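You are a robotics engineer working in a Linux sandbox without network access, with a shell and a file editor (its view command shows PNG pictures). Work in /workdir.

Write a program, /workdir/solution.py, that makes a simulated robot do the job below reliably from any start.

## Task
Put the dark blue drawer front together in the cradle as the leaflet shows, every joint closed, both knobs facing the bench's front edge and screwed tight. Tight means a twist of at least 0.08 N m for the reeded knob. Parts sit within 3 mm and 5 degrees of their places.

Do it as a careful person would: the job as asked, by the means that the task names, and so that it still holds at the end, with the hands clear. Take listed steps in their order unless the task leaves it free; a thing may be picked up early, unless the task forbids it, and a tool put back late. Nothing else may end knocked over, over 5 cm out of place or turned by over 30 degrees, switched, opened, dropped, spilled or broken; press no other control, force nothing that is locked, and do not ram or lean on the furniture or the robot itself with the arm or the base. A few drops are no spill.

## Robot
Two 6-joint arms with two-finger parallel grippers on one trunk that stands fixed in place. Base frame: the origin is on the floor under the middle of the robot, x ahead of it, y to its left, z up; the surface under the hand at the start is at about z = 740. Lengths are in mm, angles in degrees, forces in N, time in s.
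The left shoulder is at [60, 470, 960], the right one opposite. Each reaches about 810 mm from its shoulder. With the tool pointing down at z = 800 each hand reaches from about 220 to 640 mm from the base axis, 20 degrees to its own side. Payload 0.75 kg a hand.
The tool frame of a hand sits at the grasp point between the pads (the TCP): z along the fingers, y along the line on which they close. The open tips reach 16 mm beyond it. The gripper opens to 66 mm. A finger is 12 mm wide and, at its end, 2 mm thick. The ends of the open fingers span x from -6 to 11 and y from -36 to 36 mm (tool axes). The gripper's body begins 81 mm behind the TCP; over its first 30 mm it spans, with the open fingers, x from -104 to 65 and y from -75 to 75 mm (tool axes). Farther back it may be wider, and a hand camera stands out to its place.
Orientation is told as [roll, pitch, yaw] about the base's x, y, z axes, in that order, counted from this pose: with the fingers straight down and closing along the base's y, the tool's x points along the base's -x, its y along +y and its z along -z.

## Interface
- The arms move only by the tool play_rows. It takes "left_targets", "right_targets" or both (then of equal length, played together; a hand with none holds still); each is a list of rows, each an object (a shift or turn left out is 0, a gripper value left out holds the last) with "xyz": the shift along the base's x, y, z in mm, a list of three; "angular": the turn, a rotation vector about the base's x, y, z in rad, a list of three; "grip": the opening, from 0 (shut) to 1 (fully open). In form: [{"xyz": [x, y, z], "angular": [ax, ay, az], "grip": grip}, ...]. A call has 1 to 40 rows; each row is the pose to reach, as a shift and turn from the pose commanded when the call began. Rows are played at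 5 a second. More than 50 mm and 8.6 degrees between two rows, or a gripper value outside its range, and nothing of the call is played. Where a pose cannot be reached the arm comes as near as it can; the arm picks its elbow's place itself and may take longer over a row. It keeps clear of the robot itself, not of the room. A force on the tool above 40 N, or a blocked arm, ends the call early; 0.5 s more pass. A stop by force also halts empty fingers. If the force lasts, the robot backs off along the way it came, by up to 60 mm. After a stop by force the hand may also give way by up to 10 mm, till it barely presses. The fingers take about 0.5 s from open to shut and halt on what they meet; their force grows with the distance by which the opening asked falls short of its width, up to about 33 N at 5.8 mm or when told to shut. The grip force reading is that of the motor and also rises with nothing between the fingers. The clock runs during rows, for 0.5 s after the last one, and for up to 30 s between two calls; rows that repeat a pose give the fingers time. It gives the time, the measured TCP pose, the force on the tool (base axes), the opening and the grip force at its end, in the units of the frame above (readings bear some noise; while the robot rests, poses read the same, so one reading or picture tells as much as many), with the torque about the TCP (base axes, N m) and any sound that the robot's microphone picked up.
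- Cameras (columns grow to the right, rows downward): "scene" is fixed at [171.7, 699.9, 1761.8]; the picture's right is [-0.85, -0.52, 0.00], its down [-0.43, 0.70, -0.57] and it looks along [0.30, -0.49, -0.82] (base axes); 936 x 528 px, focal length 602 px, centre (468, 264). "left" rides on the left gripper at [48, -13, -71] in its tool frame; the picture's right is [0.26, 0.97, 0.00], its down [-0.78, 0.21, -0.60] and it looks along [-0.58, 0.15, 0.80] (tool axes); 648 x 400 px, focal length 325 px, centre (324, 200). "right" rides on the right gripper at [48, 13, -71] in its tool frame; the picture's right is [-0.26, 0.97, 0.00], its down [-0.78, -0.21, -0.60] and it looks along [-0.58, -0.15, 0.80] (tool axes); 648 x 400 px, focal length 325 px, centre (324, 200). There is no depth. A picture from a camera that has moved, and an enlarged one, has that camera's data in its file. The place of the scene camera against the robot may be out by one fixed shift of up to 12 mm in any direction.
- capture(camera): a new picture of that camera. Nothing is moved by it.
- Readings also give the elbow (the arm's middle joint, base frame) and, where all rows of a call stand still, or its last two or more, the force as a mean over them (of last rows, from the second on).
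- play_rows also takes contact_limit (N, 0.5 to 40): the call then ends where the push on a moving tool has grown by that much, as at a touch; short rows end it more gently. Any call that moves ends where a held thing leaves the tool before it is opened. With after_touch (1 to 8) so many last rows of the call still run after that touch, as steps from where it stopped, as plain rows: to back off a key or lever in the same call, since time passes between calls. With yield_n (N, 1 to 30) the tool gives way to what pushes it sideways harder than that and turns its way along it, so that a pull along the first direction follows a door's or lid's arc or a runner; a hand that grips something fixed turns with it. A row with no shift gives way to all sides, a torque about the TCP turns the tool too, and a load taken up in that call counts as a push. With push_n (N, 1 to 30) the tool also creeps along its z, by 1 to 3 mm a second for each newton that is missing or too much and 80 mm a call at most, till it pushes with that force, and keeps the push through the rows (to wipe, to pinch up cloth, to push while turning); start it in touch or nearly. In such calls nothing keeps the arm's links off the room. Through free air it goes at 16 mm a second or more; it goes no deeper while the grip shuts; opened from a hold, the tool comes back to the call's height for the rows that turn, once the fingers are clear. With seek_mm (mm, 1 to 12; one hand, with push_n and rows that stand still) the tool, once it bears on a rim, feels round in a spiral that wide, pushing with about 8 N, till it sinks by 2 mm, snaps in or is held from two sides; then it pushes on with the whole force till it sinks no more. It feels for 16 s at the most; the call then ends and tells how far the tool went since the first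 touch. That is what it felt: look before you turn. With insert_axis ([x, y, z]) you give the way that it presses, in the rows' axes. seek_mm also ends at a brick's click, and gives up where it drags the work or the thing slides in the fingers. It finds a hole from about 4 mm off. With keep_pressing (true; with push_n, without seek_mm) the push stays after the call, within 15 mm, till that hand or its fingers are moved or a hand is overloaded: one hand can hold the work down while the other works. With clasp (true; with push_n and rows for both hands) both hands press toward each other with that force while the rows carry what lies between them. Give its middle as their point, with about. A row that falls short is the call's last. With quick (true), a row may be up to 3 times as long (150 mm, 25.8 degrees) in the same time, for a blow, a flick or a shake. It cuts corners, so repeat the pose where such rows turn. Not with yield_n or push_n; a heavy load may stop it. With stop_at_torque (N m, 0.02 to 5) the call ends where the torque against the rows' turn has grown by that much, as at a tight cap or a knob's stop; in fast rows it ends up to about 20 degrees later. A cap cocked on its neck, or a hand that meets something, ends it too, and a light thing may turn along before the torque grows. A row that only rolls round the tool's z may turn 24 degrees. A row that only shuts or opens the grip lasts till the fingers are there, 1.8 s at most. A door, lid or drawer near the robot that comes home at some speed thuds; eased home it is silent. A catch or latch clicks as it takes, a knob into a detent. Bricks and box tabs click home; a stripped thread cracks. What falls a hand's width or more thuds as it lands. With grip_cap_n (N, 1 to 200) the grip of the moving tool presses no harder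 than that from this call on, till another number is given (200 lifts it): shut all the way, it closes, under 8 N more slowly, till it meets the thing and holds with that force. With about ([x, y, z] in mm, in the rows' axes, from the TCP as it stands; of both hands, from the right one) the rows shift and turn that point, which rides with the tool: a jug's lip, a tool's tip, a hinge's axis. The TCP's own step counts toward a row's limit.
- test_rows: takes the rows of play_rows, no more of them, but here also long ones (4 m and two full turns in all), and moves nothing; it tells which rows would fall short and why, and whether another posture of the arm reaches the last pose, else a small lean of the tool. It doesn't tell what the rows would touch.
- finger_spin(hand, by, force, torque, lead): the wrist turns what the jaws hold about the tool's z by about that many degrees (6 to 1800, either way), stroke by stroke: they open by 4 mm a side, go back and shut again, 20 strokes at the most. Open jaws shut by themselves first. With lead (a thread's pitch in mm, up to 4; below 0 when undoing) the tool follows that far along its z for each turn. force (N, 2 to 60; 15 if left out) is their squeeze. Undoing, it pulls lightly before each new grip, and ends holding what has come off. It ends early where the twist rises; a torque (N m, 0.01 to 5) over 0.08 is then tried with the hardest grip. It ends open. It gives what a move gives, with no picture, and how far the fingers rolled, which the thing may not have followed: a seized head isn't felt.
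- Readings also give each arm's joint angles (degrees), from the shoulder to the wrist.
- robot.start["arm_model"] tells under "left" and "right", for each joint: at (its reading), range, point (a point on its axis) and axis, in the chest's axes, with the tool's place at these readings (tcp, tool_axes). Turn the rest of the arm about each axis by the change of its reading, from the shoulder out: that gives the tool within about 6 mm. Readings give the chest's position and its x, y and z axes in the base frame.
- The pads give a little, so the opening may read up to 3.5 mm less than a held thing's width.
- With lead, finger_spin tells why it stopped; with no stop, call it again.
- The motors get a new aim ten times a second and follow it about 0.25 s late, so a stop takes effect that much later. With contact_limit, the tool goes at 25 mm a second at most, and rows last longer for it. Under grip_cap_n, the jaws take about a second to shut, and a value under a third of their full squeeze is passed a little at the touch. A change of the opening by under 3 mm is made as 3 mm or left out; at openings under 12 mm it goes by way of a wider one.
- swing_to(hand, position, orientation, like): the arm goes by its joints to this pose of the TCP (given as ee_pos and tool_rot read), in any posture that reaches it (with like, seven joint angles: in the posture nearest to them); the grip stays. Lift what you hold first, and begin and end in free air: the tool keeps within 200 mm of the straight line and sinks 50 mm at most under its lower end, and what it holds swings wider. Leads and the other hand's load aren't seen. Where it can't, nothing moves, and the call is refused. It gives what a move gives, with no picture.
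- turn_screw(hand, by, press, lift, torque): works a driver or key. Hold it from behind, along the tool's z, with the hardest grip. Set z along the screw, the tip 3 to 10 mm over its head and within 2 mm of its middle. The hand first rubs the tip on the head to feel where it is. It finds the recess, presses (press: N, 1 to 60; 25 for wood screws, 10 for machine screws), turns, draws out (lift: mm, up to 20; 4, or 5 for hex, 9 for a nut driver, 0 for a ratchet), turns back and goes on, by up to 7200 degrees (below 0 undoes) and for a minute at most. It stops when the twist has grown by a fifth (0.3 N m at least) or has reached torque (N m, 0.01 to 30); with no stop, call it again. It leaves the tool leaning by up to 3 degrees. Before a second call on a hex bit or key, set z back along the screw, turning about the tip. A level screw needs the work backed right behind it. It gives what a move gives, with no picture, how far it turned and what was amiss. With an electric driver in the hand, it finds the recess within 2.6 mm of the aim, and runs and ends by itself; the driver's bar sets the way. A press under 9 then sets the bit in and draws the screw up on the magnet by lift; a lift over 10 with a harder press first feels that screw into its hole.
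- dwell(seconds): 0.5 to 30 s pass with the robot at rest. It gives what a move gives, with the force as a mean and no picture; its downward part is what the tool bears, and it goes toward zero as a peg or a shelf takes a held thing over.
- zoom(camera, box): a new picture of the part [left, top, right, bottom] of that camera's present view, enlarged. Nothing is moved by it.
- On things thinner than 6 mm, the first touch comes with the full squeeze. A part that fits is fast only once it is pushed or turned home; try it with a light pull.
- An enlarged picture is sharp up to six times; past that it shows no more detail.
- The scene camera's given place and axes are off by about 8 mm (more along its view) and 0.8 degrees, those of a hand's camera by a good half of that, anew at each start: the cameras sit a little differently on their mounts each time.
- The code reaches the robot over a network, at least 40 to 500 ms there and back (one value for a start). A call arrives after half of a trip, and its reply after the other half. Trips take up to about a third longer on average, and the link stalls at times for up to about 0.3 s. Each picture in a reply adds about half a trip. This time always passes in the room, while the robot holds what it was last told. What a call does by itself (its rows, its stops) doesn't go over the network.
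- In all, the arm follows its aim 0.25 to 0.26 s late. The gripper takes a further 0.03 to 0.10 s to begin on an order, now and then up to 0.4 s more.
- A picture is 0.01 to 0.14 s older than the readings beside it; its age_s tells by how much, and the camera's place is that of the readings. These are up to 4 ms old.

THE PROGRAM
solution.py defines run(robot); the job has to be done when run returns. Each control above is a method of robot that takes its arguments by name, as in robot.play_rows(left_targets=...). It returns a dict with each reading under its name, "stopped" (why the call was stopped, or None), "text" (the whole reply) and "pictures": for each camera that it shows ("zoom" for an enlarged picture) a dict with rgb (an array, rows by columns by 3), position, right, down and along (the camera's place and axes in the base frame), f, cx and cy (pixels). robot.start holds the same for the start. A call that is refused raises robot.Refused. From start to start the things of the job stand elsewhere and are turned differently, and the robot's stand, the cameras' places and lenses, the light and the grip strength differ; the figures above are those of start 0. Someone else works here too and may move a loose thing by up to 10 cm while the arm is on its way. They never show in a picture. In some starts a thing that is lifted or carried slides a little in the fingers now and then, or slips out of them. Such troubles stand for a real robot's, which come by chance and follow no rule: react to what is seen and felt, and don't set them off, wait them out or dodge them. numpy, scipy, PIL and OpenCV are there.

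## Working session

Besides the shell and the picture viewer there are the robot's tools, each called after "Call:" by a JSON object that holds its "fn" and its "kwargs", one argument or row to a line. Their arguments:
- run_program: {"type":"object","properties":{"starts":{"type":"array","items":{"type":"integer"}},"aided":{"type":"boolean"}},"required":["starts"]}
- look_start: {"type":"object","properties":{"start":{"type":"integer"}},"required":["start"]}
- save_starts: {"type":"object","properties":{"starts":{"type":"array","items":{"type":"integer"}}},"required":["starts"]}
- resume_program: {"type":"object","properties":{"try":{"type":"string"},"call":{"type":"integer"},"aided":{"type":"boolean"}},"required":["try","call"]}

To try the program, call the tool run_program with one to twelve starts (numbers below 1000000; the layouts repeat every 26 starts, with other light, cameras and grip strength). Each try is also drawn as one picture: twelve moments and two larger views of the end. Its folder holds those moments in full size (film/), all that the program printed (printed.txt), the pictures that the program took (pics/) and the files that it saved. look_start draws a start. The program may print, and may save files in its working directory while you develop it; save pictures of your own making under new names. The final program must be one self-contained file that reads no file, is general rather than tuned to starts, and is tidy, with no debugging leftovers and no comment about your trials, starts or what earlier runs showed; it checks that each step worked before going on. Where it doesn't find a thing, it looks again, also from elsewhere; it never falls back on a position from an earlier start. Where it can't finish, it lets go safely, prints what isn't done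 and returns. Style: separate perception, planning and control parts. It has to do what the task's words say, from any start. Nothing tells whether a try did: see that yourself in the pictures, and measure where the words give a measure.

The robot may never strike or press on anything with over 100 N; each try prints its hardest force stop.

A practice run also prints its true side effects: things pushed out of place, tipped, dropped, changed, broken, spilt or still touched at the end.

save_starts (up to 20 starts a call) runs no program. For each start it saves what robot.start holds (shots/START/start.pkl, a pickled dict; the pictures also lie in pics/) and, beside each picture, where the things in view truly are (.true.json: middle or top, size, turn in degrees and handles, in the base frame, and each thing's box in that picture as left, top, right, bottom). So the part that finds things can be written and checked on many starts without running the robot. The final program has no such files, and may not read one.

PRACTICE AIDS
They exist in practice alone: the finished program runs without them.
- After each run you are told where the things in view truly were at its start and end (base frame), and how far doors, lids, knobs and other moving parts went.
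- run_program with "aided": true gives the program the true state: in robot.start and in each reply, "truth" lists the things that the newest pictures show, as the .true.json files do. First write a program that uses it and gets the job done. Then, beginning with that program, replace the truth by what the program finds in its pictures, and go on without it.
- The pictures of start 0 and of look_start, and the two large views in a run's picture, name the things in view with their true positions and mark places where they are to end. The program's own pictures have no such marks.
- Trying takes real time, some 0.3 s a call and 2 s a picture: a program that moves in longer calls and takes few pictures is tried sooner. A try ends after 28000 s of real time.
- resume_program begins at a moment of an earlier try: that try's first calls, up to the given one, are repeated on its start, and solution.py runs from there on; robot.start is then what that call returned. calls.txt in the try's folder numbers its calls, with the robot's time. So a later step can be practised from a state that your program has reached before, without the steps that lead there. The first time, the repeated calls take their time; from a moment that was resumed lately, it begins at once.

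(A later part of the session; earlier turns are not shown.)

```bash
cd /workdir; cat dev/a_geom.py dev/b_parts.py
```

```text
"""Puts a frame-and-panel drawer front together in its cradle and screws both knobs on.

The file has five parts: geometry, the models of things and robot, perception, planning and
control. Lengths are in mm and angles in radians; a pose is a 4 x 4 matrix.
"""
import os

os.environ.setdefault("OPENBLAS_NUM_THREADS", "1")

import functools
import itertools

import cv2
import numpy as np
from scipy.spatial import ConvexHull
from scipy.spatial.distance import cdist

cv2.setNumThreads(1)

# ======================================================================================
# Geometry
# ======================================================================================

DEG = np.pi / 180
EX, EY, EZ = np.eye(3)


def unit(v):
    v = np.asarray(v, float)
    return v / np.linalg.norm(v, axis=-1, keepdims=True)


def cross(a, b):
    a, b = np.asarray(a), np.asarray(b)
    i, j = [1, 2, 0], [2, 0, 1]
    return a[..., i] * b[..., j] - a[..., j] * b[..., i]


def rot_x(a):
    c, s = np.cos(a), np.sin(a)
    return np.array([[1, 0, 0], [0, c, -s], [0, s, c]])


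def rot_y(a):
    c, s = np.cos(a), np.sin(a)
    return np.array([[c, 0, s], [0, 1, 0], [-s, 0, c]])


def rot_z(a):
    c, s = np.cos(a), np.sin(a)
    return np.array([[c, -s, 0], [s, c, 0], [0, 0, 1]])


def rotation(vector):
    return cv2.Rodrigues(np.array(vector, float))[0]


def rotation_vector(R):
    if np.trace(R) < -0.9:
        return cv2.Rodrigues(np.array(R))[0].ravel()
    v = np.array([R[2, 1] - R[1, 2], R[0, 2] - R[2, 0], R[1, 0] - R[0, 1]]) / 2
    sine = np.linalg.norm(v)
    return v if sine < 1e-9 else v * np.arctan2(sine, (np.trace(R) - 1) / 2) / sine


def pose(R=None, p=(0, 0, 0)):
    T = np.eye(4)
    if R is not None:
        T[:3, :3] = R
    T[:3, 3] = p
    return T


def inverse(T):
    return pose(T[:3, :3].T, -T[:3, :3].T @ T[:3, 3])


def apply(T, points):
    return np.asarray(points) @ T[:3, :3].T + T[:3, 3]


def shifted(T, by):
    """The pose T, shifted along the axes that it is given in."""
    return pose(T[:3, :3], T[:3, 3] + by)


def axes_from(z, y):
    """The rotation with this z axis whose y axis is nearest to y."""
    z = unit(z)
    x = unit(cross(y, z))
    return np.array([x, cross(z, x), z]).T


def gap(A, B):
    """The distance and the angle between two poses."""
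    cosine = (np.trace(A[:3, :3].T @ B[:3, :3]) - 1) / 2
    return np.linalg.norm(A[:3, 3] - B[:3, 3]), np.arccos(np.clip(cosine, -1, 1))


def blend(A, B, t):
    turn = rotation(t * rotation_vector(B[:3, :3] @ A[:3, :3].T))
    return pose(turn @ A[:3, :3], A[:3, 3] + t * (B[:3, 3] - A[:3, 3]))


def twists(T):
    """Columns: the twists (turn, shift of the origin) of turning about and shifting along T's axes."""
    R, p = T[:3, :3], T[:3, 3]
    J = np.zeros((6, 6))
    J[:3, :3] = J[3:, 3:] = R
    J[3:, :3] = cross(p, R.T).T
    return J


class Solid:
    """A convex body: the hull of some points, with the material that it shows."""

    def __init__(self, points, material, creases=()):
        self.points, self.material = np.asarray(points, float), material
        hull = ConvexHull(self.points)
        _, first, face = np.unique(np.round(hull.equations, 5) + 0.0, axis=0, return_index=True,
                                   return_inverse=True)
        face = face.ravel()
        self.planes = hull.equations[first]
        self.edges = np.array([(*np.delete(corners, k), face[t], face[other])
                               for t, corners in enumerate(hull.simplices)
                               for k, other in enumerate(hull.neighbors[t]) if face[t] < face[other]])
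        self.creases = creases
        self.centre = (self.points.min(0) + self.points.max(0)) / 2
        self.radius = np.linalg.norm(self.points - self.centre, axis=1).max()


def box(size, centre=(0, 0, 0), material=None, bevel=0.0):
    """A box with bevelled edges; its creases run along the middles of the bevels."""
    half, centre = np.array(size) / 2, np.array(centre, float)
    signs = np.array(list(itertools.product((-1, 1), repeat=3)))
    if not bevel:
        return Solid(signs * half + centre, material)
    points = np.vstack([signs * (half - bevel * (1 - axis)) for axis in np.eye(3)]) + centre
    creases = []
    for (a, b, c), s, t in itertools.product(((EX, EY, EZ), (EY, EZ, EX), (EZ, EX, EY)), (-1, 1), (-1, 1)):
        middle = centre + (s * b + t * c) * (half - bevel / 2)
        reach = a * (half - bevel)
        creases.append((middle - reach, middle + reach, s * b, t * c))
    return Solid(points, material, creases)


def turned(profile, material, sides=24):
    """A body of revolution about z from (radius, height) pairs."""
    a = np.arange(sides) * 2 * np.pi / sides
    return Solid(np.vstack([np.c_[r * np.cos(a), r * np.sin(a), np.full(sides, z)] for r, z in profile]),
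                 material)


class Shape:
    """Solids that move together. The first `sharp` of them are exact enough to be measured by."""

    def __init__(self, solids, sharp=None):
        self.solids = solids
        self.points = np.vstack([s.points for s in solids])
        rows = []
        for k, s in enumerate(solids[:sharp]):
            for i, j, a, b in s.edges:
                rows.append(np.r_[s.points[i], s.points[j], s.planes[a, :3], s.planes[b, :3], k, 0])
            rows += [np.r_[np.concatenate(crease), k, 1] for crease in s.creases]
        rows = np.array(rows).reshape(-1, 14)
        self.starts, self.ends, self.normal_a, self.normal_b = np.split(rows[:, :12], 4, axis=1)
        self.owner, self.is_crease = rows[:, 12].astype(int), rows[:, 13] > 0
        self.glossy = solids[0].material == PAINT


# ======================================================================================
# Models: the robot
# ======================================================================================

SIDE = {"left": -1, "right": 1}
UPPER_ARM, ELBOW_OFFSET, FOREARM, HAND_LENGTH = 305.85, 11.23 * DEG, 300.0, 199.7
JOINT_LOW = np.array([-175, -104, 2, -175, -105, -175]) * DEG
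JOINT_HIGH = np.array([175, 70, 178, 175, 126, 175]) * DEG
TOOL_DOWN = np.diag([-1.0, 1.0, -1.0])
FULL_OPENING, HARDEST_GRIP = 66.0, 200


def other(hand):
    return "left" if hand == "right" else "right"


def shoulder(hand):
    return np.array([60.0, -470.0 * SIDE[hand], 960.0])


class Posture:
    """An arm at the joint angles q: its elbow, wrist, tool pose and joint axes."""

    def __init__(self, hand, q):
        s = SIDE[hand]
        heading = rot_z(s * q[0])
        upper = heading @ rot_y(q[1] + ELBOW_OFFSET)
        fore = heading @ rot_y(q[1] + q[2])
        rolled = fore @ rot_z(s * q[3])
        tool = rolled @ rot_y(q[4]) @ rot_z(s * q[5])
        self.hand, self.q, self.shoulder = hand, q, shoulder(hand)
        self.elbow = self.shoulder + UPPER_ARM * upper[:, 2]
        self.wrist = self.elbow + FOREARM * fore[:, 2]
        self.tool = pose(tool, self.wrist + HAND_LENGTH * tool[:, 2])
        self.upper_frame, self.fore_frame = pose(upper, self.shoulder), pose(rolled, self.elbow)
        self.axes = np.array([s * EZ, heading[:, 1], heading[:, 1], s * fore[:, 2], rolled[:, 1], s * tool[:, 2]])
        self.pivots = np.array([self.shoulder, self.shoulder, self.elbow, self.wrist, self.wrist, self.wrist])

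    def twists(self):
        return np.hstack([self.axes, cross(self.pivots, self.axes)]).T

    def weight_torques(self, load=0.0, load_at=(0, 0, 0)):
        """What the arm's weight and a load (kg, at a point in tool axes) ask of each joint, in N m."""
        masses = ((0.8, (self.shoulder + self.elbow) / 2, 2),
                  (0.75, 0.45 * self.elbow + 0.55 * self.wrist, 3),
                  (0.75, apply(self.tool, (-8, 0, -120)), 6),
                  (load, apply(self.tool, load_at), 6))
        torques = np.zeros(6)
        for mass, centre, joints in masses:
            torques[:joints] -= 9.81e-3 * mass * cross(self.axes, centre - self.pivots)[:joints, 2]
        return torques


def joint_angles(hand, tool):
    """The joint angles for a tool pose, elbow up and wrist unflipped; None if it is too far."""
    s = SIDE[hand]
    w = tool[:3, 3] - HAND_LENGTH * tool[:3, 2] - shoulder(hand)
    d = np.sqrt(w @ w)
    if not 60 < d < UPPER_ARM + FOREARM - 0.01:
        return None
    heading = np.arctan2(w[1], w[0])
    lift = (np.arctan2(np.hypot(w[0], w[1]), w[2]) - ELBOW_OFFSET
            - np.arccos((UPPER_ARM ** 2 + d * d - FOREARM ** 2) / (2 * UPPER_ARM * d)))
    bend = np.arccos((d * d - UPPER_ARM ** 2 - FOREARM ** 2) / (2 * UPPER_ARM * FOREARM)) + ELBOW_OFFSET
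    M = (rot_z(heading) @ rot_y(lift + bend)).T @ tool[:3, :3]
    return np.array([s * heading, lift, bend, s * np.arctan2(M[1, 2], M[0, 2]),
                     np.arccos(min(1.0, max(-1.0, M[2, 2]))), s * np.arctan2(M[2, 1], -M[2, 0])])


def tool_reading(reply, hand):
    roll, pitch, yaw = np.array(reply[hand + "_tool_rot"]) * DEG
    return pose(rot_z(yaw) @ rot_y(pitch) @ rot_x(roll) @ TOOL_DOWN, reply[hand + "_ee_pos"])


def camera_reading(picture):
    return pose(axes_from(picture["along"], picture["down"]), picture["position"])


def nominal_mount(hand):
    """Where the hand's camera should sit in tool axes."""
    s = SIDE[hand]
    return pose(axes_from((-0.5761, -0.1529 * s, 0.803), (-0.7761, -0.206 * s, -0.596)), (47.8, 13.0 * s, -71.0))


# ======================================================================================
# Models: what things look like
# ======================================================================================

PAINT, WOOD, PLY, BENCH, BRASS, STEEL, ROBOT, GREEN, UNKNOWN = range(9)


def contrast_table():
    """Weights of the change in brightness, warmth and green on passing from one material to another."""
    table = np.zeros((9, 9, 3))
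    pairs = {(PAINT, BENCH): (0.9, 0.4, 0), (PAINT, PLY): (0.8, 0.5, 0), (PAINT, WOOD): (0.6, 0.7, 0),
             (PAINT, BRASS): (0.1, 1.2, 0), (PAINT, STEEL): (1.0, 0.3, 0), (PAINT, GREEN): (0.6, 0.4, 1.5),
             (PAINT, UNKNOWN): (0.5, 0.9, 0), (WOOD, BENCH): (0, -2.0, 0), (WOOD, PLY): (0.4, -1.8, 0), (PLY, BENCH): (0, -3.0, 0),
             (BRASS, BENCH): (0.4, -1.2, 0), (BRASS, PLY): (0.6, -1.2, 0), (STEEL, PLY): (0.8, 1.2, 0),
             (ROBOT, BENCH): (1.0, 0, 0), (ROBOT, PLY): (1.0, 0.2, 0), (ROBOT, WOOD): (0.8, 0.5, 0),
             (ROBOT, BRASS): (0.2, 1.0, 0), (ROBOT, UNKNOWN): (1.0, 0, 0),
             (GREEN, BENCH): (0.5, 0.3, -1.8)}
    for (a, b), weights in pairs.items():
        table[a, b], table[b, a] = weights, -np.array(weights)
    return table


CONTRAST = contrast_table()


# ======================================================================================
# Models: the parts. Their axes are those of the finished front: x to its back, y to the left, z up.
# ======================================================================================

BENCH_Z, BENCH_FRONT = 740.0, 270.0
PLATE, RAIL_HEIGHT, UPRIGHT_HEIGHT, TENON = 12.0, 45.0, 100.0, 20.0
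STILE_Y, PANEL_Y, STUD, THREAD, KNOB_WIDTH = 157.5, 78.75, 12.0, 5.0, 30.0
HALF_TURN_X, HALF_TURN_Y, HALF_TURN_Z = (pose(np.diag(2 * axis - 1)) for axis in np.eye(3))


class Kind:
    """A kind of thing: its shape, its mass in kg and the turns that leave it the same."""

    def __init__(self, name, solids, mass=0.0, symmetries=(), sharp=None):
        self.name, self.shape, self.mass = name, Shape(solids, sharp), mass
        self.symmetries = [np.eye(4), *symmetries]
        self.blocks = [(s.centre, np.ptp(s.points, axis=0) / 2) for s in solids]
        self.probes = np.vstack([surface_points(*block) for block in self.blocks])


def surface_points(centre, half, spacing=24):
    """Points all over a box."""
    ticks = [np.linspace(-h, h, int(2 * h / spacing) + 2) for h in half]
    grid = np.array(list(itertools.product(*ticks)))
    return centre + grid[(np.abs(grid) >= half - 1e-9).any(1)]


def upright(name, low, high, symmetries):
    """A stile or muntin whose tenons reach from y = low to high. A stile's groove is on its +y side."""
    tenons = [box((7.8, high - low, TENON + 4), (0, (low + high) / 2, s * 58), WOOD, 1.2) for s in (-1, 1)]
    return Kind(name, [box((20, 45, UPRIGHT_HEIGHT), material=PAINT, bevel=1.2)] + tenons, 0.055, symmetries)


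def along_x(solid):
    """A solid made round z, laid so that its top points to the front."""
    return Solid(solid.points @ rot_y(-np.pi / 2).T, solid.material)


def cradle_solids():
    solids = [box((80, 410, PLATE), (0, 0, PLATE / 2), PLY, 1.8)]
    for s in (-1, 1):
        solids.append(box((60.5, 19.6, 26), (0, s * 190.4, 21), WOOD, 1.8))
        solids += [box((20, 70, 26), (t * 20.5, s * 125, 21), WOOD, 1.8) for t in (-1, 1)]
    return solids


RAIL = Kind("rail", [box((20, 360, RAIL_HEIGHT), material=PAINT, bevel=1.2)], 0.17, [HALF_TURN_Z])
STILE = upright("stile", -15.5, 12.5, [HALF_TURN_Y])
MUNTIN = upright("muntin", -12.5, 12.5, [HALF_TURN_X, HALF_TURN_Y, HALF_TURN_Z])
PANEL = Kind("panel", [box((8, 130, 118), material=PAINT, bevel=1.1),
                       along_x(turned([(2.5, 4), (2.5, 4 + STUD)], STEEL, 12))], 0.075, [HALF_TURN_X])
KNOB = Kind("knob", [along_x(turned(profile, BRASS)) for profile in
                     ([(6.5, 14.5), (13.5, 16), (15.2, 19), (15.2, 25), (12, 28.8)],
                      [(11, 0), (11, 3), (6.5, 5)], [(6.5, 5), (6.5, 14.5)])],
            0.04, [pose(rot_x(turn * DEG)) for turn in range(30, 360, 30)])
CRADLE = Kind("cradle", cradle_solids())
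BENCH_TOP = Shape([box((700, 1900, 30), (BENCH_FRONT + 365, 0, BENCH_Z - 15), BENCH),
                   box((15, 1900, 30), (BENCH_FRONT + 7.5, 0, BENCH_Z - 15), GREEN)], 0)


# ======================================================================================
# Models: the robot's body
# ======================================================================================


def finger_shape(side):
    """A finger in tool axes, shut. Only its blade is exact."""
    def section(back, thickness):
        return [(x, side * y, 16 - back) for x in (-1.5 - 0.35 * back, 8.5 + 0.211 * back)
                for y in (0.095 * back, thickness)]

    blade = section(0, 1.26) + section(44.1, 19.43) + section(64, 25.36)
    bulge = [(16.8 + 10.65 * np.cos(a), side * y, -50.1 + 10.65 * np.sin(a))
             for a in np.arange(-90, 60, 20) * DEG for y in (6.3 - np.sin(a), 25.1)]
    bulge += [(x, side * y, -35.7) for x in (0, 19) for y in (4.9, 22.1)] + [(0, side * 25.1, -60.8)]
    return Shape([Solid(blade, ROBOT), Solid(bulge, ROBOT), box((40, 35, 28), (0, side * 24.5, -67), ROBOT)], 1)


def finger_probes(side):
    """Points on the outline of a finger."""
    return np.array([(x, side * y, 16 - back) for back in (0, 8, 18, 30, 44, 58, 70)
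                     for x in (-1.5 - 0.37 * back, 3.5, 8.5 + (0.22 if back < 50 else 0.3) * back)
                     for y in (0.095 * back, min(2 + 0.41 * back, 30))])


def hand_spheres(hand):
    """Rows of centre (tool axes) and radius that cover a hand behind its fingers."""
    y = 13 * SIDE[hand]
    return np.array([(0, k * 27, -88, 24) for k in range(-2, 3)]
                    + [(0, 0, z, 42) for z in (-125, -155, -185)]
                    + [(-84, 0, -110, 29), (-52, 0, -120, 24), (54, y, -79, 15), (34, y, -88, 11)], float)


FINGERS = {side: finger_shape(side) for side in (-1, 1)}
FINGER_PROBES = {side: finger_probes(side) for side in (-1, 1)}
HAND_SPHERES = {hand: hand_spheres(hand) for hand in SIDE}
HAND_BODY = Shape([box((46, 156, 30), (0, 0, -93), ROBOT), box((76, 96, 140), (0, 0, -165), ROBOT),
                   box((84, 52, 62), (-72, 0, -113), ROBOT), box((46, 50, 18), (44, 0, -89), ROBOT)], 0)
FOREARM_BODY = Shape([box((90, 104, 400), (0, 0, 130), ROBOT)], 0)
UPPER_ARM_BODY = Shape([box((110, 100, 400), (-30, 0, 140), ROBOT)], 0)
PLATFORM = (np.array([-80, 0, 415.0]), np.array([255, 700, 415.0]))
ROBOT_BASE = Shape([box(2 * PLATFORM[1], PLATFORM[0], ROBOT)]
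                   + [box((170, 170, 180), shoulder(hand) - 50 * EZ, ROBOT) for hand in SIDE], 0)
```

```bash
cd /workdir; cat dev/c_edges.py dev/d_belief.py
```

```text
# ======================================================================================
# Perception: pictures, and the edges that a model should show in them
# ======================================================================================


class Picture:
    """A picture as two channels, brightness and warmth (red less blue), in units of the bench's brightness."""

    def __init__(self, raw, balance=None):
        rgb = raw["rgb"].astype(np.float32)
        sparse = rgb[::4, ::4].reshape(-1, 3)
        level = sparse.mean(1)
        if balance is None:
            light = sparse[(level >= np.percentile(level, 75)) & (sparse.max(1) < 252)]
            balance = np.median(light / light.mean(1, keepdims=True), axis=0) if len(light) else np.ones(3)
        self.balance = balance
        mix = np.array([[1 / 3, 1 / 3, 1 / 3], [1, 0, -1], [-0.5, 1, -0.5]]) / balance
        mix /= max(np.percentile(level, 90), 110)
        self.channels = cv2.GaussianBlur(cv2.transform(rgb, mix.astype(np.float32)), (0, 0), 0.7)
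        self.f, self.centre = raw["f"], np.array([raw["cx"], raw["cy"]]) - 0.5
        self.size = np.array(rgb.shape[1::-1])

    def pixels(self, camera, points):
        """Where points appear for a camera pose, and their depths."""
        local = (np.asarray(points) - camera[:3, 3]) @ camera[:3, :3]
        return self.f * local[..., :2] / np.maximum(local[..., 2:], 1e-3) + self.centre, local[..., 2]

    def rays(self, camera, pixels):
        """The lines of sight through pixels, scaled to a depth of 1."""
        flat = (pixels - self.centre) / self.f
        return np.concatenate([flat, np.ones_like(flat[..., :1])], axis=-1) @ camera[:3, :3].T

    def shows(self, pixels, margin=0):
        return np.all((pixels >= margin) & (pixels <= self.size - 1 - margin), axis=-1)

    def read(self, pixels):
        return cv2.remap(self.channels, pixels.astype(np.float32), None, cv2.INTER_LINEAR,
                         borderMode=cv2.BORDER_REPLICATE)


def first_hits(eye, rays, placed):
    """For rays from the eye: the depth, body number, solid number and material of what each meets first."""
    depth = np.full(len(rays), np.inf)
    body, part, material = np.full((3, len(rays)), -1)
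    directions = unit(rays)
    for b, (T, shape) in enumerate(placed):
        origin = (eye - T[:3, 3]) @ T[:3, :3]
        local = None
        for k, solid in enumerate(shape.solids):
            to_centre = T[:3, :3] @ (solid.centre - origin)
            beyond = to_centre @ to_centre - solid.radius ** 2
            near = np.flatnonzero(directions @ to_centre > (np.sqrt(beyond) if beyond > 0 else -np.inf))
            if not len(near):
                continue
            if local is None:
                local = rays @ T[:3, :3]
            slope = solid.planes[:, :3] @ local[near].T
            slope[slope == 0] = 1e-12
            t = -(solid.planes[:, :3] @ origin + solid.planes[:, 3])[:, None] / slope
            enter = np.where(slope < 0, t, -np.inf).max(0)
            hit = (enter < np.where(slope > 0, t, np.inf).min(0)) & (enter > 0) & (enter < depth[near])
            near = near[hit]
            depth[near], body[near], part[near], material[near] = enter[hit], b, k, solid.material
    return depth, body, part, material


class Edges:
    """Points on the visible edges of some bodies in one picture, and what the picture shows across them."""

    CANDIDATES = 3

    def __init__(self, picture, camera, placed, wanted, spacing):
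        self.picture = picture
        rows = np.vstack([np.zeros((0, 12))] + [self._sample(camera, *placed[b], b, spacing) for b in wanted])
        self.local, points, tangents = rows[:, 0:3], rows[:, 3:6], rows[:, 6:9]
        self.body, solid, crease = rows[:, 9].astype(int), rows[:, 10].astype(int), rows[:, 11] > 0
        self.pixels, self.depth = picture.pixels(camera, points)
        along = unit(picture.pixels(camera, points + 0.1 * tangents)[0] - self.pixels)
        self.normal = np.c_[along[:, 1], -along[:, 0]]
        keep = self._classify(camera, placed, points, solid, crease)
        for name in ("local", "body", "pixels", "depth", "normal", "weights", "blur", "firm", "sure"):
            setattr(self, name, getattr(self, name)[keep])

    def _sample(self, camera, T, shape, number, spacing):
        """Rows of local point, point, tangent, body, solid and crease flag, evenly spaced in the picture."""
        picture = self.picture
        relative = inverse(camera) @ T
        sight = unit(inverse(relative)[:3, 3] - (shape.starts + shape.ends) / 2)
        a, b = (sight * shape.normal_a).sum(1), (sight * shape.normal_b).sum(1)
        shown = np.where((a > b)[:, None], shape.normal_a, shape.normal_b)
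        mirroring = (np.abs(shown).max(1) > 0.999) & (np.maximum(a, b) < 0.17) & (np.maximum(a, b) > 0.03) & shape.glossy
        chosen = np.flatnonzero(np.where(shape.is_crease, np.minimum(a, b) > 0.08, (a * b < 0) & ~mirroring))
        flip = np.sign((cross(shape.normal_a + shape.normal_b, shape.ends - shape.starts) * -sight).sum(1))[chosen]
        start, end = shape.starts[chosen], shape.ends[chosen]
        p, q = apply(relative, start), apply(relative, end)
        low, high = -picture.centre / picture.f, (picture.size - 1 - picture.centre) / picture.f
        walls = np.array([[1, 0, -low[0]], [0, 1, -low[1]], [-1, 0, high[0]], [0, -1, high[1]]])
        dp, dq = p @ walls.T, q @ walls.T
        crossing = dp / np.where(dp == dq, 1e-12, dp - dq)
        t0, t1 = np.where(dp < 0, crossing, 0).max(1), np.where(dq < 0, crossing, 1).min(1)
        inside = (t0 < t1) & ~((dp < 0) & (dq < 0)).any(1)
        p, q = p + t0[:, None] * (q - p), p + t1[:, None] * (q - p)
        zp, zq = np.maximum(p[:, 2], 1e-3), np.maximum(q[:, 2], 1e-3)
        length = picture.f * np.linalg.norm(p[:, :2] / zp[:, None] - q[:, :2] / zq[:, None], axis=1)
        count = np.where(inside, length / spacing + (chosen * 0.618) % 1, 0).astype(int)
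        edge = np.repeat(np.arange(len(count)), count)
        s = (np.arange(len(edge)) - np.repeat(np.cumsum(count) - count, count) + 0.5) / count[edge]
        s = s * zp[edge] / (s * zp[edge] + (1 - s) * zq[edge])
        span = (end - start)[edge]
        local = start[edge] + (t0[edge] + s * (t1 - t0)[edge])[:, None] * span
        tangents = unit(span) @ T[:3, :3].T * np.where(flip[edge] < 0, -1, 1)[:, None]
        return np.c_[local, apply(T, local), tangents, np.full(len(edge), number),
                     shape.owner[chosen][edge], shape.is_crease[chosen][edge]]

    def _classify(self, camera, placed, points, solid, crease):
        """Finds what lies on both sides of each point, and from that the change of colour to expect."""
        n = len(points)
        side = np.vstack([self.pixels - 1.5 * self.normal, self.pixels + 3.0 * self.normal])
        depth, body, part, material = first_hits(camera[:3, 3], self.picture.rays(camera, side), placed)
        own = (body == np.tile(self.body, 2)) & (part == np.tile(solid, 2))
        inner, outer, behind = material[:n], material[n:], depth[n:] - self.depth
        slack = 2 + 8 * self.depth / self.picture.f
        keep = own[:n] & self.picture.shows(self.pixels, 3) & np.where(crease, own[n:], behind > -slack)
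        keep &= crease | (inner != outer) | (behind > 5)
        self.weights = CONTRAST[inner, outer]
        self.firm = self.weights.any(1)
        keep &= self.firm | np.isin(inner, (PAINT, WOOD))
        self.blur = np.where(crease, 0.5, np.where(self.firm, 0.08, 0.3))
        self.blur[(behind < slack) & ~crease] = 0.4
        self.sure = self.firm & ~((outer == WOOD) & (behind < 45))
        return keep

    def strength(self, change):
        """How well changes of colour (one row of them for each point) agree with the expected ones."""
        expected = (change * self.weights[:, None]).sum(-1)
        return np.where(self.firm[:, None], expected, 1.2 * np.hypot(change[..., 0], change[..., 1]))

    def search(self, reach, spacing):
        """Finds the clearest few edges within reach (pixels) along each point's normal."""
        steps = np.arange(-reach - 2, reach + 3)
        line = self.pixels[:, None] + steps[:, None] * self.normal[:, None]
        along = (self.normal[:, ::-1] * (1, -1))[:, None] * min(spacing / 4, 2.0)
        profile = sum(self.picture.read(line + k * along) for k in (-1, 0, 1)) / 3
        response = self.strength(profile[:, 2:] - profile[:, :-2])
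        before, here, after = response[:, :-2], response[:, 1:-1], response[:, 2:]
        peak = (here >= before) & (here > after) & (here > 0.035) & self.picture.shows(line[:, 2:-2], 1)
        score = np.where(peak, here, 0)
        best = np.argsort(-score, axis=1)[:, :self.CANDIDATES]
        fraction = 0.5 * (after - before) / np.maximum(2 * here - before - after, 1e-6)
        self.offsets = np.take_along_axis(steps[2:-2] + np.clip(fraction, -0.5, 0.5), best, 1)
        score = np.take_along_axis(score, best, 1)
        self.scores = np.minimum(score / 0.12, 1) * score / np.maximum(score[:, :1], 1e-6)

    def linearise(self, camera, poses):
        """Each point's shift in the picture since it was sampled, and the twist rates of both its coordinates."""
        points = np.zeros_like(self.local)
        for b in np.unique(self.body):
            points[self.body == b] = apply(poses[b], self.local[self.body == b])
        pixels, depth = self.picture.pixels(camera, points)
        flat = (pixels - self.picture.centre) / self.picture.f
        rate = (camera[:3, :2].T - flat[:, :, None] * camera[:3, 2]) * (self.picture.f / depth)[:, None, None]
        return pixels - self.pixels, np.concatenate([cross(points[:, None], rate), rate], axis=-1)

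    def misfit(self, shift, tolerance):
        """The way from each point to its likeliest edge, in pixels, and how far that edge is trusted."""
        ways = self.offsets - (shift * self.normal).sum(1)[:, None]
        trust = self.scores / (1 + (ways / tolerance[:, None]) ** 2) ** 2
        best = trust.argmax(1)[:, None]
        return np.take_along_axis(ways, best, 1)[:, 0], np.take_along_axis(trust, best, 1)[:, 0]


# ======================================================================================
# Perception: the joint estimate of all poses and of the robot's own errors
# ======================================================================================


def as_root(sigma):
    """A root of a covariance, from standard deviations or as it is given."""
    return np.diag(sigma) if np.ndim(sigma) == 1 else sigma


def spread(turn, shift, axes=np.eye(3)):
    """A root of a pose's covariance, from its deviations (degrees and mm) about and along some axes."""
    root = np.zeros((6, 6))
    root[:3, :3], root[3:, 3:] = axes * np.multiply(turn, DEG), axes * shift
    return root


class Belief:
    """Named values (poses or vectors) with one covariance. A pose varies by a turn and shift in its own axes."""

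    def __init__(self):
        self.values, self.slots, self.cov = {}, {}, np.zeros((0, 0))

    def put(self, name, value, sigma):
        """Sets a value that owes nothing to the others."""
        self.drop(name)
        root = as_root(sigma)
        n, size = len(self.cov), len(root)
        self.values[name], self.slots[name] = value, slice(n, n + size)
        self.cov = np.pad(self.cov, (0, size))
        self.cov[n:, n:] = root @ root.T

    def drop(self, name):
        if name in self.slots:
            gone = self.slots.pop(name)
            size = gone.stop - gone.start
            del self.values[name]
            self.cov = np.delete(np.delete(self.cov, gone, 0), gone, 1)
            self.slots = {key: slice(s.start - size, s.stop - size) if s.start > gone.start else s
                          for key, s in self.slots.items()}

    def loosen(self, name, sigma):
        root = as_root(sigma)
        self.cov[self.slots[name], self.slots[name]] += root @ root.T

    def turn(self, name, by):
        """Gives a pose other axes of its own."""
        slot, change = self.slots[name], twists(inverse(by))
        self.values[name] = self.values[name] @ by
        self.cov[slot, :] = change @ self.cov[slot, :]
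        self.cov[:, slot] = self.cov[:, slot] @ change.T

    def fade(self, name, keep, sigma):
        """Keeps only a share of what is known of a vector that is otherwise as uncertain as sigma."""
        slot = self.slots[name]
        self.values[name] = keep * self.values[name]
        self.cov[slot, :] *= keep[:, None]
        self.cov[:, slot] *= keep
        self.loosen(name, sigma * np.sqrt(1 - keep ** 2))

    def varied(self, step):
        values = {}
        for name, value in self.values.items():
            part = step[self.slots[name]]
            values[name] = value + part if value.ndim == 1 else value @ pose(rotation(part[:3]), part[3:])
        return values

    def state(self):
        return dict(self.values), dict(self.slots), self.cov.copy()

    def restore(self, state):
        self.values, self.slots, self.cov = dict(state[0]), dict(state[1]), state[2].copy()

    def locate(self, frame, values=None, known=None):
        """A frame's pose, and its twist for a change of each of the belief's numbers."""
        known = {} if known is None else known
        if frame not in known:
            if frame is None:
                known[frame] = np.eye(4), np.zeros((6, len(self.cov)))
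            else:
                values = values or self.values
                known[frame] = frame.place(values, self.slots, *self.locate(frame.parent, values, known))
        return known[frame]

    def pose(self, frame):
        return self.locate(frame)[0]

    def relative(self, frame, against):
        """A frame's pose in another, and the rates of its turn about and shift along its own axes."""
        (T, J), (base, base_rates) = self.locate(frame), self.locate(against)
        return inverse(base) @ T, np.linalg.solve(twists(T), J - base_rates)

    def doubt(self, frame, against=None):
        """The covariance of a frame's pose in another."""
        rates = self.relative(frame, against)[1]
        return rates @ self.cov @ rates.T

    def observe(self, frame, against, measured, sigma):
        """Takes in a measurement of a frame's pose in another."""
        T, rates = self.relative(frame, against)
        error = inverse(T) @ measured
        gain = self.cov @ rates.T @ np.linalg.inv(rates @ self.cov @ rates.T + as_root(sigma) @ as_root(sigma).T)
        self.values = self.varied(gain @ np.r_[rotation_vector(error[:3, :3]), error[:3, 3]])
        self.cov = self.cov - gain @ rates @ self.cov
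        self.cov = (self.cov + self.cov.T) / 2


class Frame:
    """A frame that stands in its parent (None: the base) at a pose of the belief."""

    def __init__(self, name, parent=None):
        self.name, self.parent = name, parent

    def place(self, values, slots, T, J):
        T, J = T @ values[self.name], J.copy()
        J[:, slots[self.name]] += twists(T)
        return T, J


class Fixed:
    """A frame at a known pose in its parent."""

    def __init__(self, T, parent=None):
        self.T, self.parent = T, parent

    def place(self, values, slots, T, J):
        return T @ self.T, J


class ToolFrame:
    """The true tool frame of an arm at some joint readings.

    The arm's errors are offsets and give of the joints and a shift of the shoulder; `play` names
    the small errors of the joints that change with every move.
    """

    ERRORS = np.r_[np.array([0.9, 0.5, 0.5, 2.6, 0.8, 1.4]) * DEG, np.array([0.05, 0.12, 0.5, 0.4]) * DEG, 3, 3, 3]
    PLAY = np.array([0.06, 0.06, 0.08, 0.14, 0.08, 0.14]) * DEG
    parent = None

    def __init__(self, hand, play, q, torques):
        self.hand, self.play, self.q, self.torques = hand, play, q, torques

    def slack(self, values, torques):
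        """How far the joints truly are from their readings."""
        errors = values[self.hand]
        return errors[:6] + np.r_[0, errors[6:10], 0] * torques + values[self.play]

    def place(self, values, slots, T, J):
        posture = Posture(self.hand, self.q + self.slack(values, self.torques))
        rates, J = posture.twists(), J.copy()
        J[:, slots[self.hand]] = np.c_[rates, (rates * self.torques)[:, 1:5], np.eye(6)[:, 3:]]
        J[:, slots[self.play]] = rates
        return shifted(posture.tool, values[self.hand][10:]), J


class View:
    """A picture with its camera's frame and the (frame, shape) pairs of all that may show in it."""

    def __init__(self, picture, camera, bodies):
        self.picture, self.camera, self.bodies = picture, camera, bodies

    def with_bodies(self, bodies):
        return View(self.picture, self.camera, self.bodies + bodies)


class Fit:
    """Moves the belief till the edges of the wanted frames lie on the edges in the views."""

    INDEPENDENT_POINTS = 30

    def __init__(self, belief, views, wanted, spacing=9):
        self.belief, self.views, self.wanted, self.spacing = belief, views, wanted, spacing
        self.prior = np.linalg.inv(belief.cov)
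        self.root = np.linalg.cholesky(belief.cov)
        self.step = np.zeros(len(belief.cov))
        self.information = self.prior
        self.counts = {frame: np.zeros(2) for frame in wanted}

    def run(self, sweep=True):
        self._sample()
        if sweep and self._sweep():
            self._sample()
        for reach, tolerances in ((8, (4.0, 2.5, 1.5)), (4, (1.2, 0.8, 0.7))):
            if reach == 4:
                self._sample()
            for edges in self.edges:
                edges.search(reach, self.spacing)
            for tolerance in tolerances:
                self._descend(tolerance)
        return self

    def support(self, frame):
        """The share of a frame's expected strong edge points that were found in place, and their number."""
        found, expected = self.counts[frame]
        return found / max(expected, 1), expected

    def surprise(self):
        return np.sqrt(self.step @ self.prior @ self.step)

    def accept(self):
        self.belief.values = self.belief.varied(self.step)
        cov = np.linalg.inv(self.information)
        self.belief.cov = (cov + cov.T) / 2

    def _placed(self):
        values, known = self.belief.varied(self.step), {}
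        return lambda frame: self.belief.locate(frame, values, known)

    def _sample(self):
        locate = self._placed()
        self.seen, self.edges = [], []
        for view in self.views:
            wanted = [b for b, (frame, _) in enumerate(view.bodies) if frame in self.wanted]
            placed = [(locate(frame)[0], shape) for frame, shape in view.bodies]
            edges = Edges(view.picture, locate(view.camera)[0], placed, wanted, self.spacing)
            if len(edges.body):
                self.seen.append(view)
                self.edges.append(edges)

    def _linearise(self, view, edges, locate):
        numbers = np.unique(edges.body)
        camera, camera_rate = locate(view.camera)
        shift, rates = edges.linearise(camera, {b: locate(view.bodies[b][0])[0] for b in numbers})
        return shift, rates, {b: locate(view.bodies[b][0])[1] - camera_rate for b in numbers}

    def _sweep(self):
        """Tries a grid along the belief's three most telling doubts; True if that moved the estimate."""
        locate, movers = self._placed(), []
        for view, edges in zip(self.seen, self.edges):
            _, rates, relative = self._linearise(view, edges, locate)
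            mover = np.zeros((len(rates), 2, len(self.step)))
            for b, J in relative.items():
                mover[edges.body == b] = rates[edges.body == b] @ (J @ self.root)
            movers.append(mover)
        if not movers:
            return False
        across = np.vstack([np.einsum("nc,nck->nk", e.normal, m) for e, m in zip(self.edges, movers)])
        _, sizes, modes = np.linalg.svd(across, full_matrices=False)
        sizes = sizes[:3] / np.sqrt(len(across))
        if sizes[0] < 2:
            return False
        pitch = max(1.5, (np.prod(np.maximum(6 * sizes, 2)) / 2500) ** (1 / len(sizes)))
        ticks = [np.arange(-int(3 * s / pitch), int(3 * s / pitch) + 1) * pitch / max(s, 1e-6) for s in sizes]
        grid = np.array(list(itertools.product(*ticks)))
        grid = grid[(grid ** 2).sum(1) < 10]
        score, count = np.zeros(len(grid)), 0
        for edges, mover in zip(self.edges, movers):
            places = edges.pixels[:, None] + np.einsum("nck,gk->ngc", mover @ modes[:len(sizes)].T, grid)
            half = edges.normal[:, None] * (0.8 + pitch * 0.8)
            change = edges.picture.read(places + half) - edges.picture.read(places - half)
            score += np.clip(edges.strength(change), 0, np.where(edges.firm, 0.3, 0.1)[:, None]).sum(0)
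            count += len(places)
        best = np.argmax(score / count - 0.002 * (grid ** 2).sum(1))
        self.step = self.step + self.root @ (grid[best] @ modes[:len(sizes)])
        return True

    def _descend(self, tolerance):
        locate = self._placed()
        information, pull = self.prior.copy(), -self.prior @ self.step
        self.counts = {frame: np.zeros(2) for frame in self.wanted}
        for view, edges in zip(self.seen, self.edges):
            shift, rates, relative = self._linearise(view, edges, locate)
            rows = np.einsum("nc,nck->nk", edges.normal, rates)
            noise = np.hypot(0.4, edges.blur * edges.picture.f / edges.depth)
            ways, trust = edges.misfit(shift, np.hypot(tolerance, 2 * noise))
            weight = trust / noise ** 2
            for b, J in relative.items():
                own = edges.body == b
                weighted = rows[own].T * weight[own] * min(1, self.INDEPENDENT_POINTS / own.sum())
                information += J.T @ (weighted @ rows[own]) @ J
                pull += J.T @ (weighted @ ways[own])
                self.counts[view.bodies[b][0]] += (trust[own & edges.sure] > 0.2).sum(), (own & edges.sure).sum()
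        self.information = information
        self.step = self.step + np.linalg.solve(information, pull)
```

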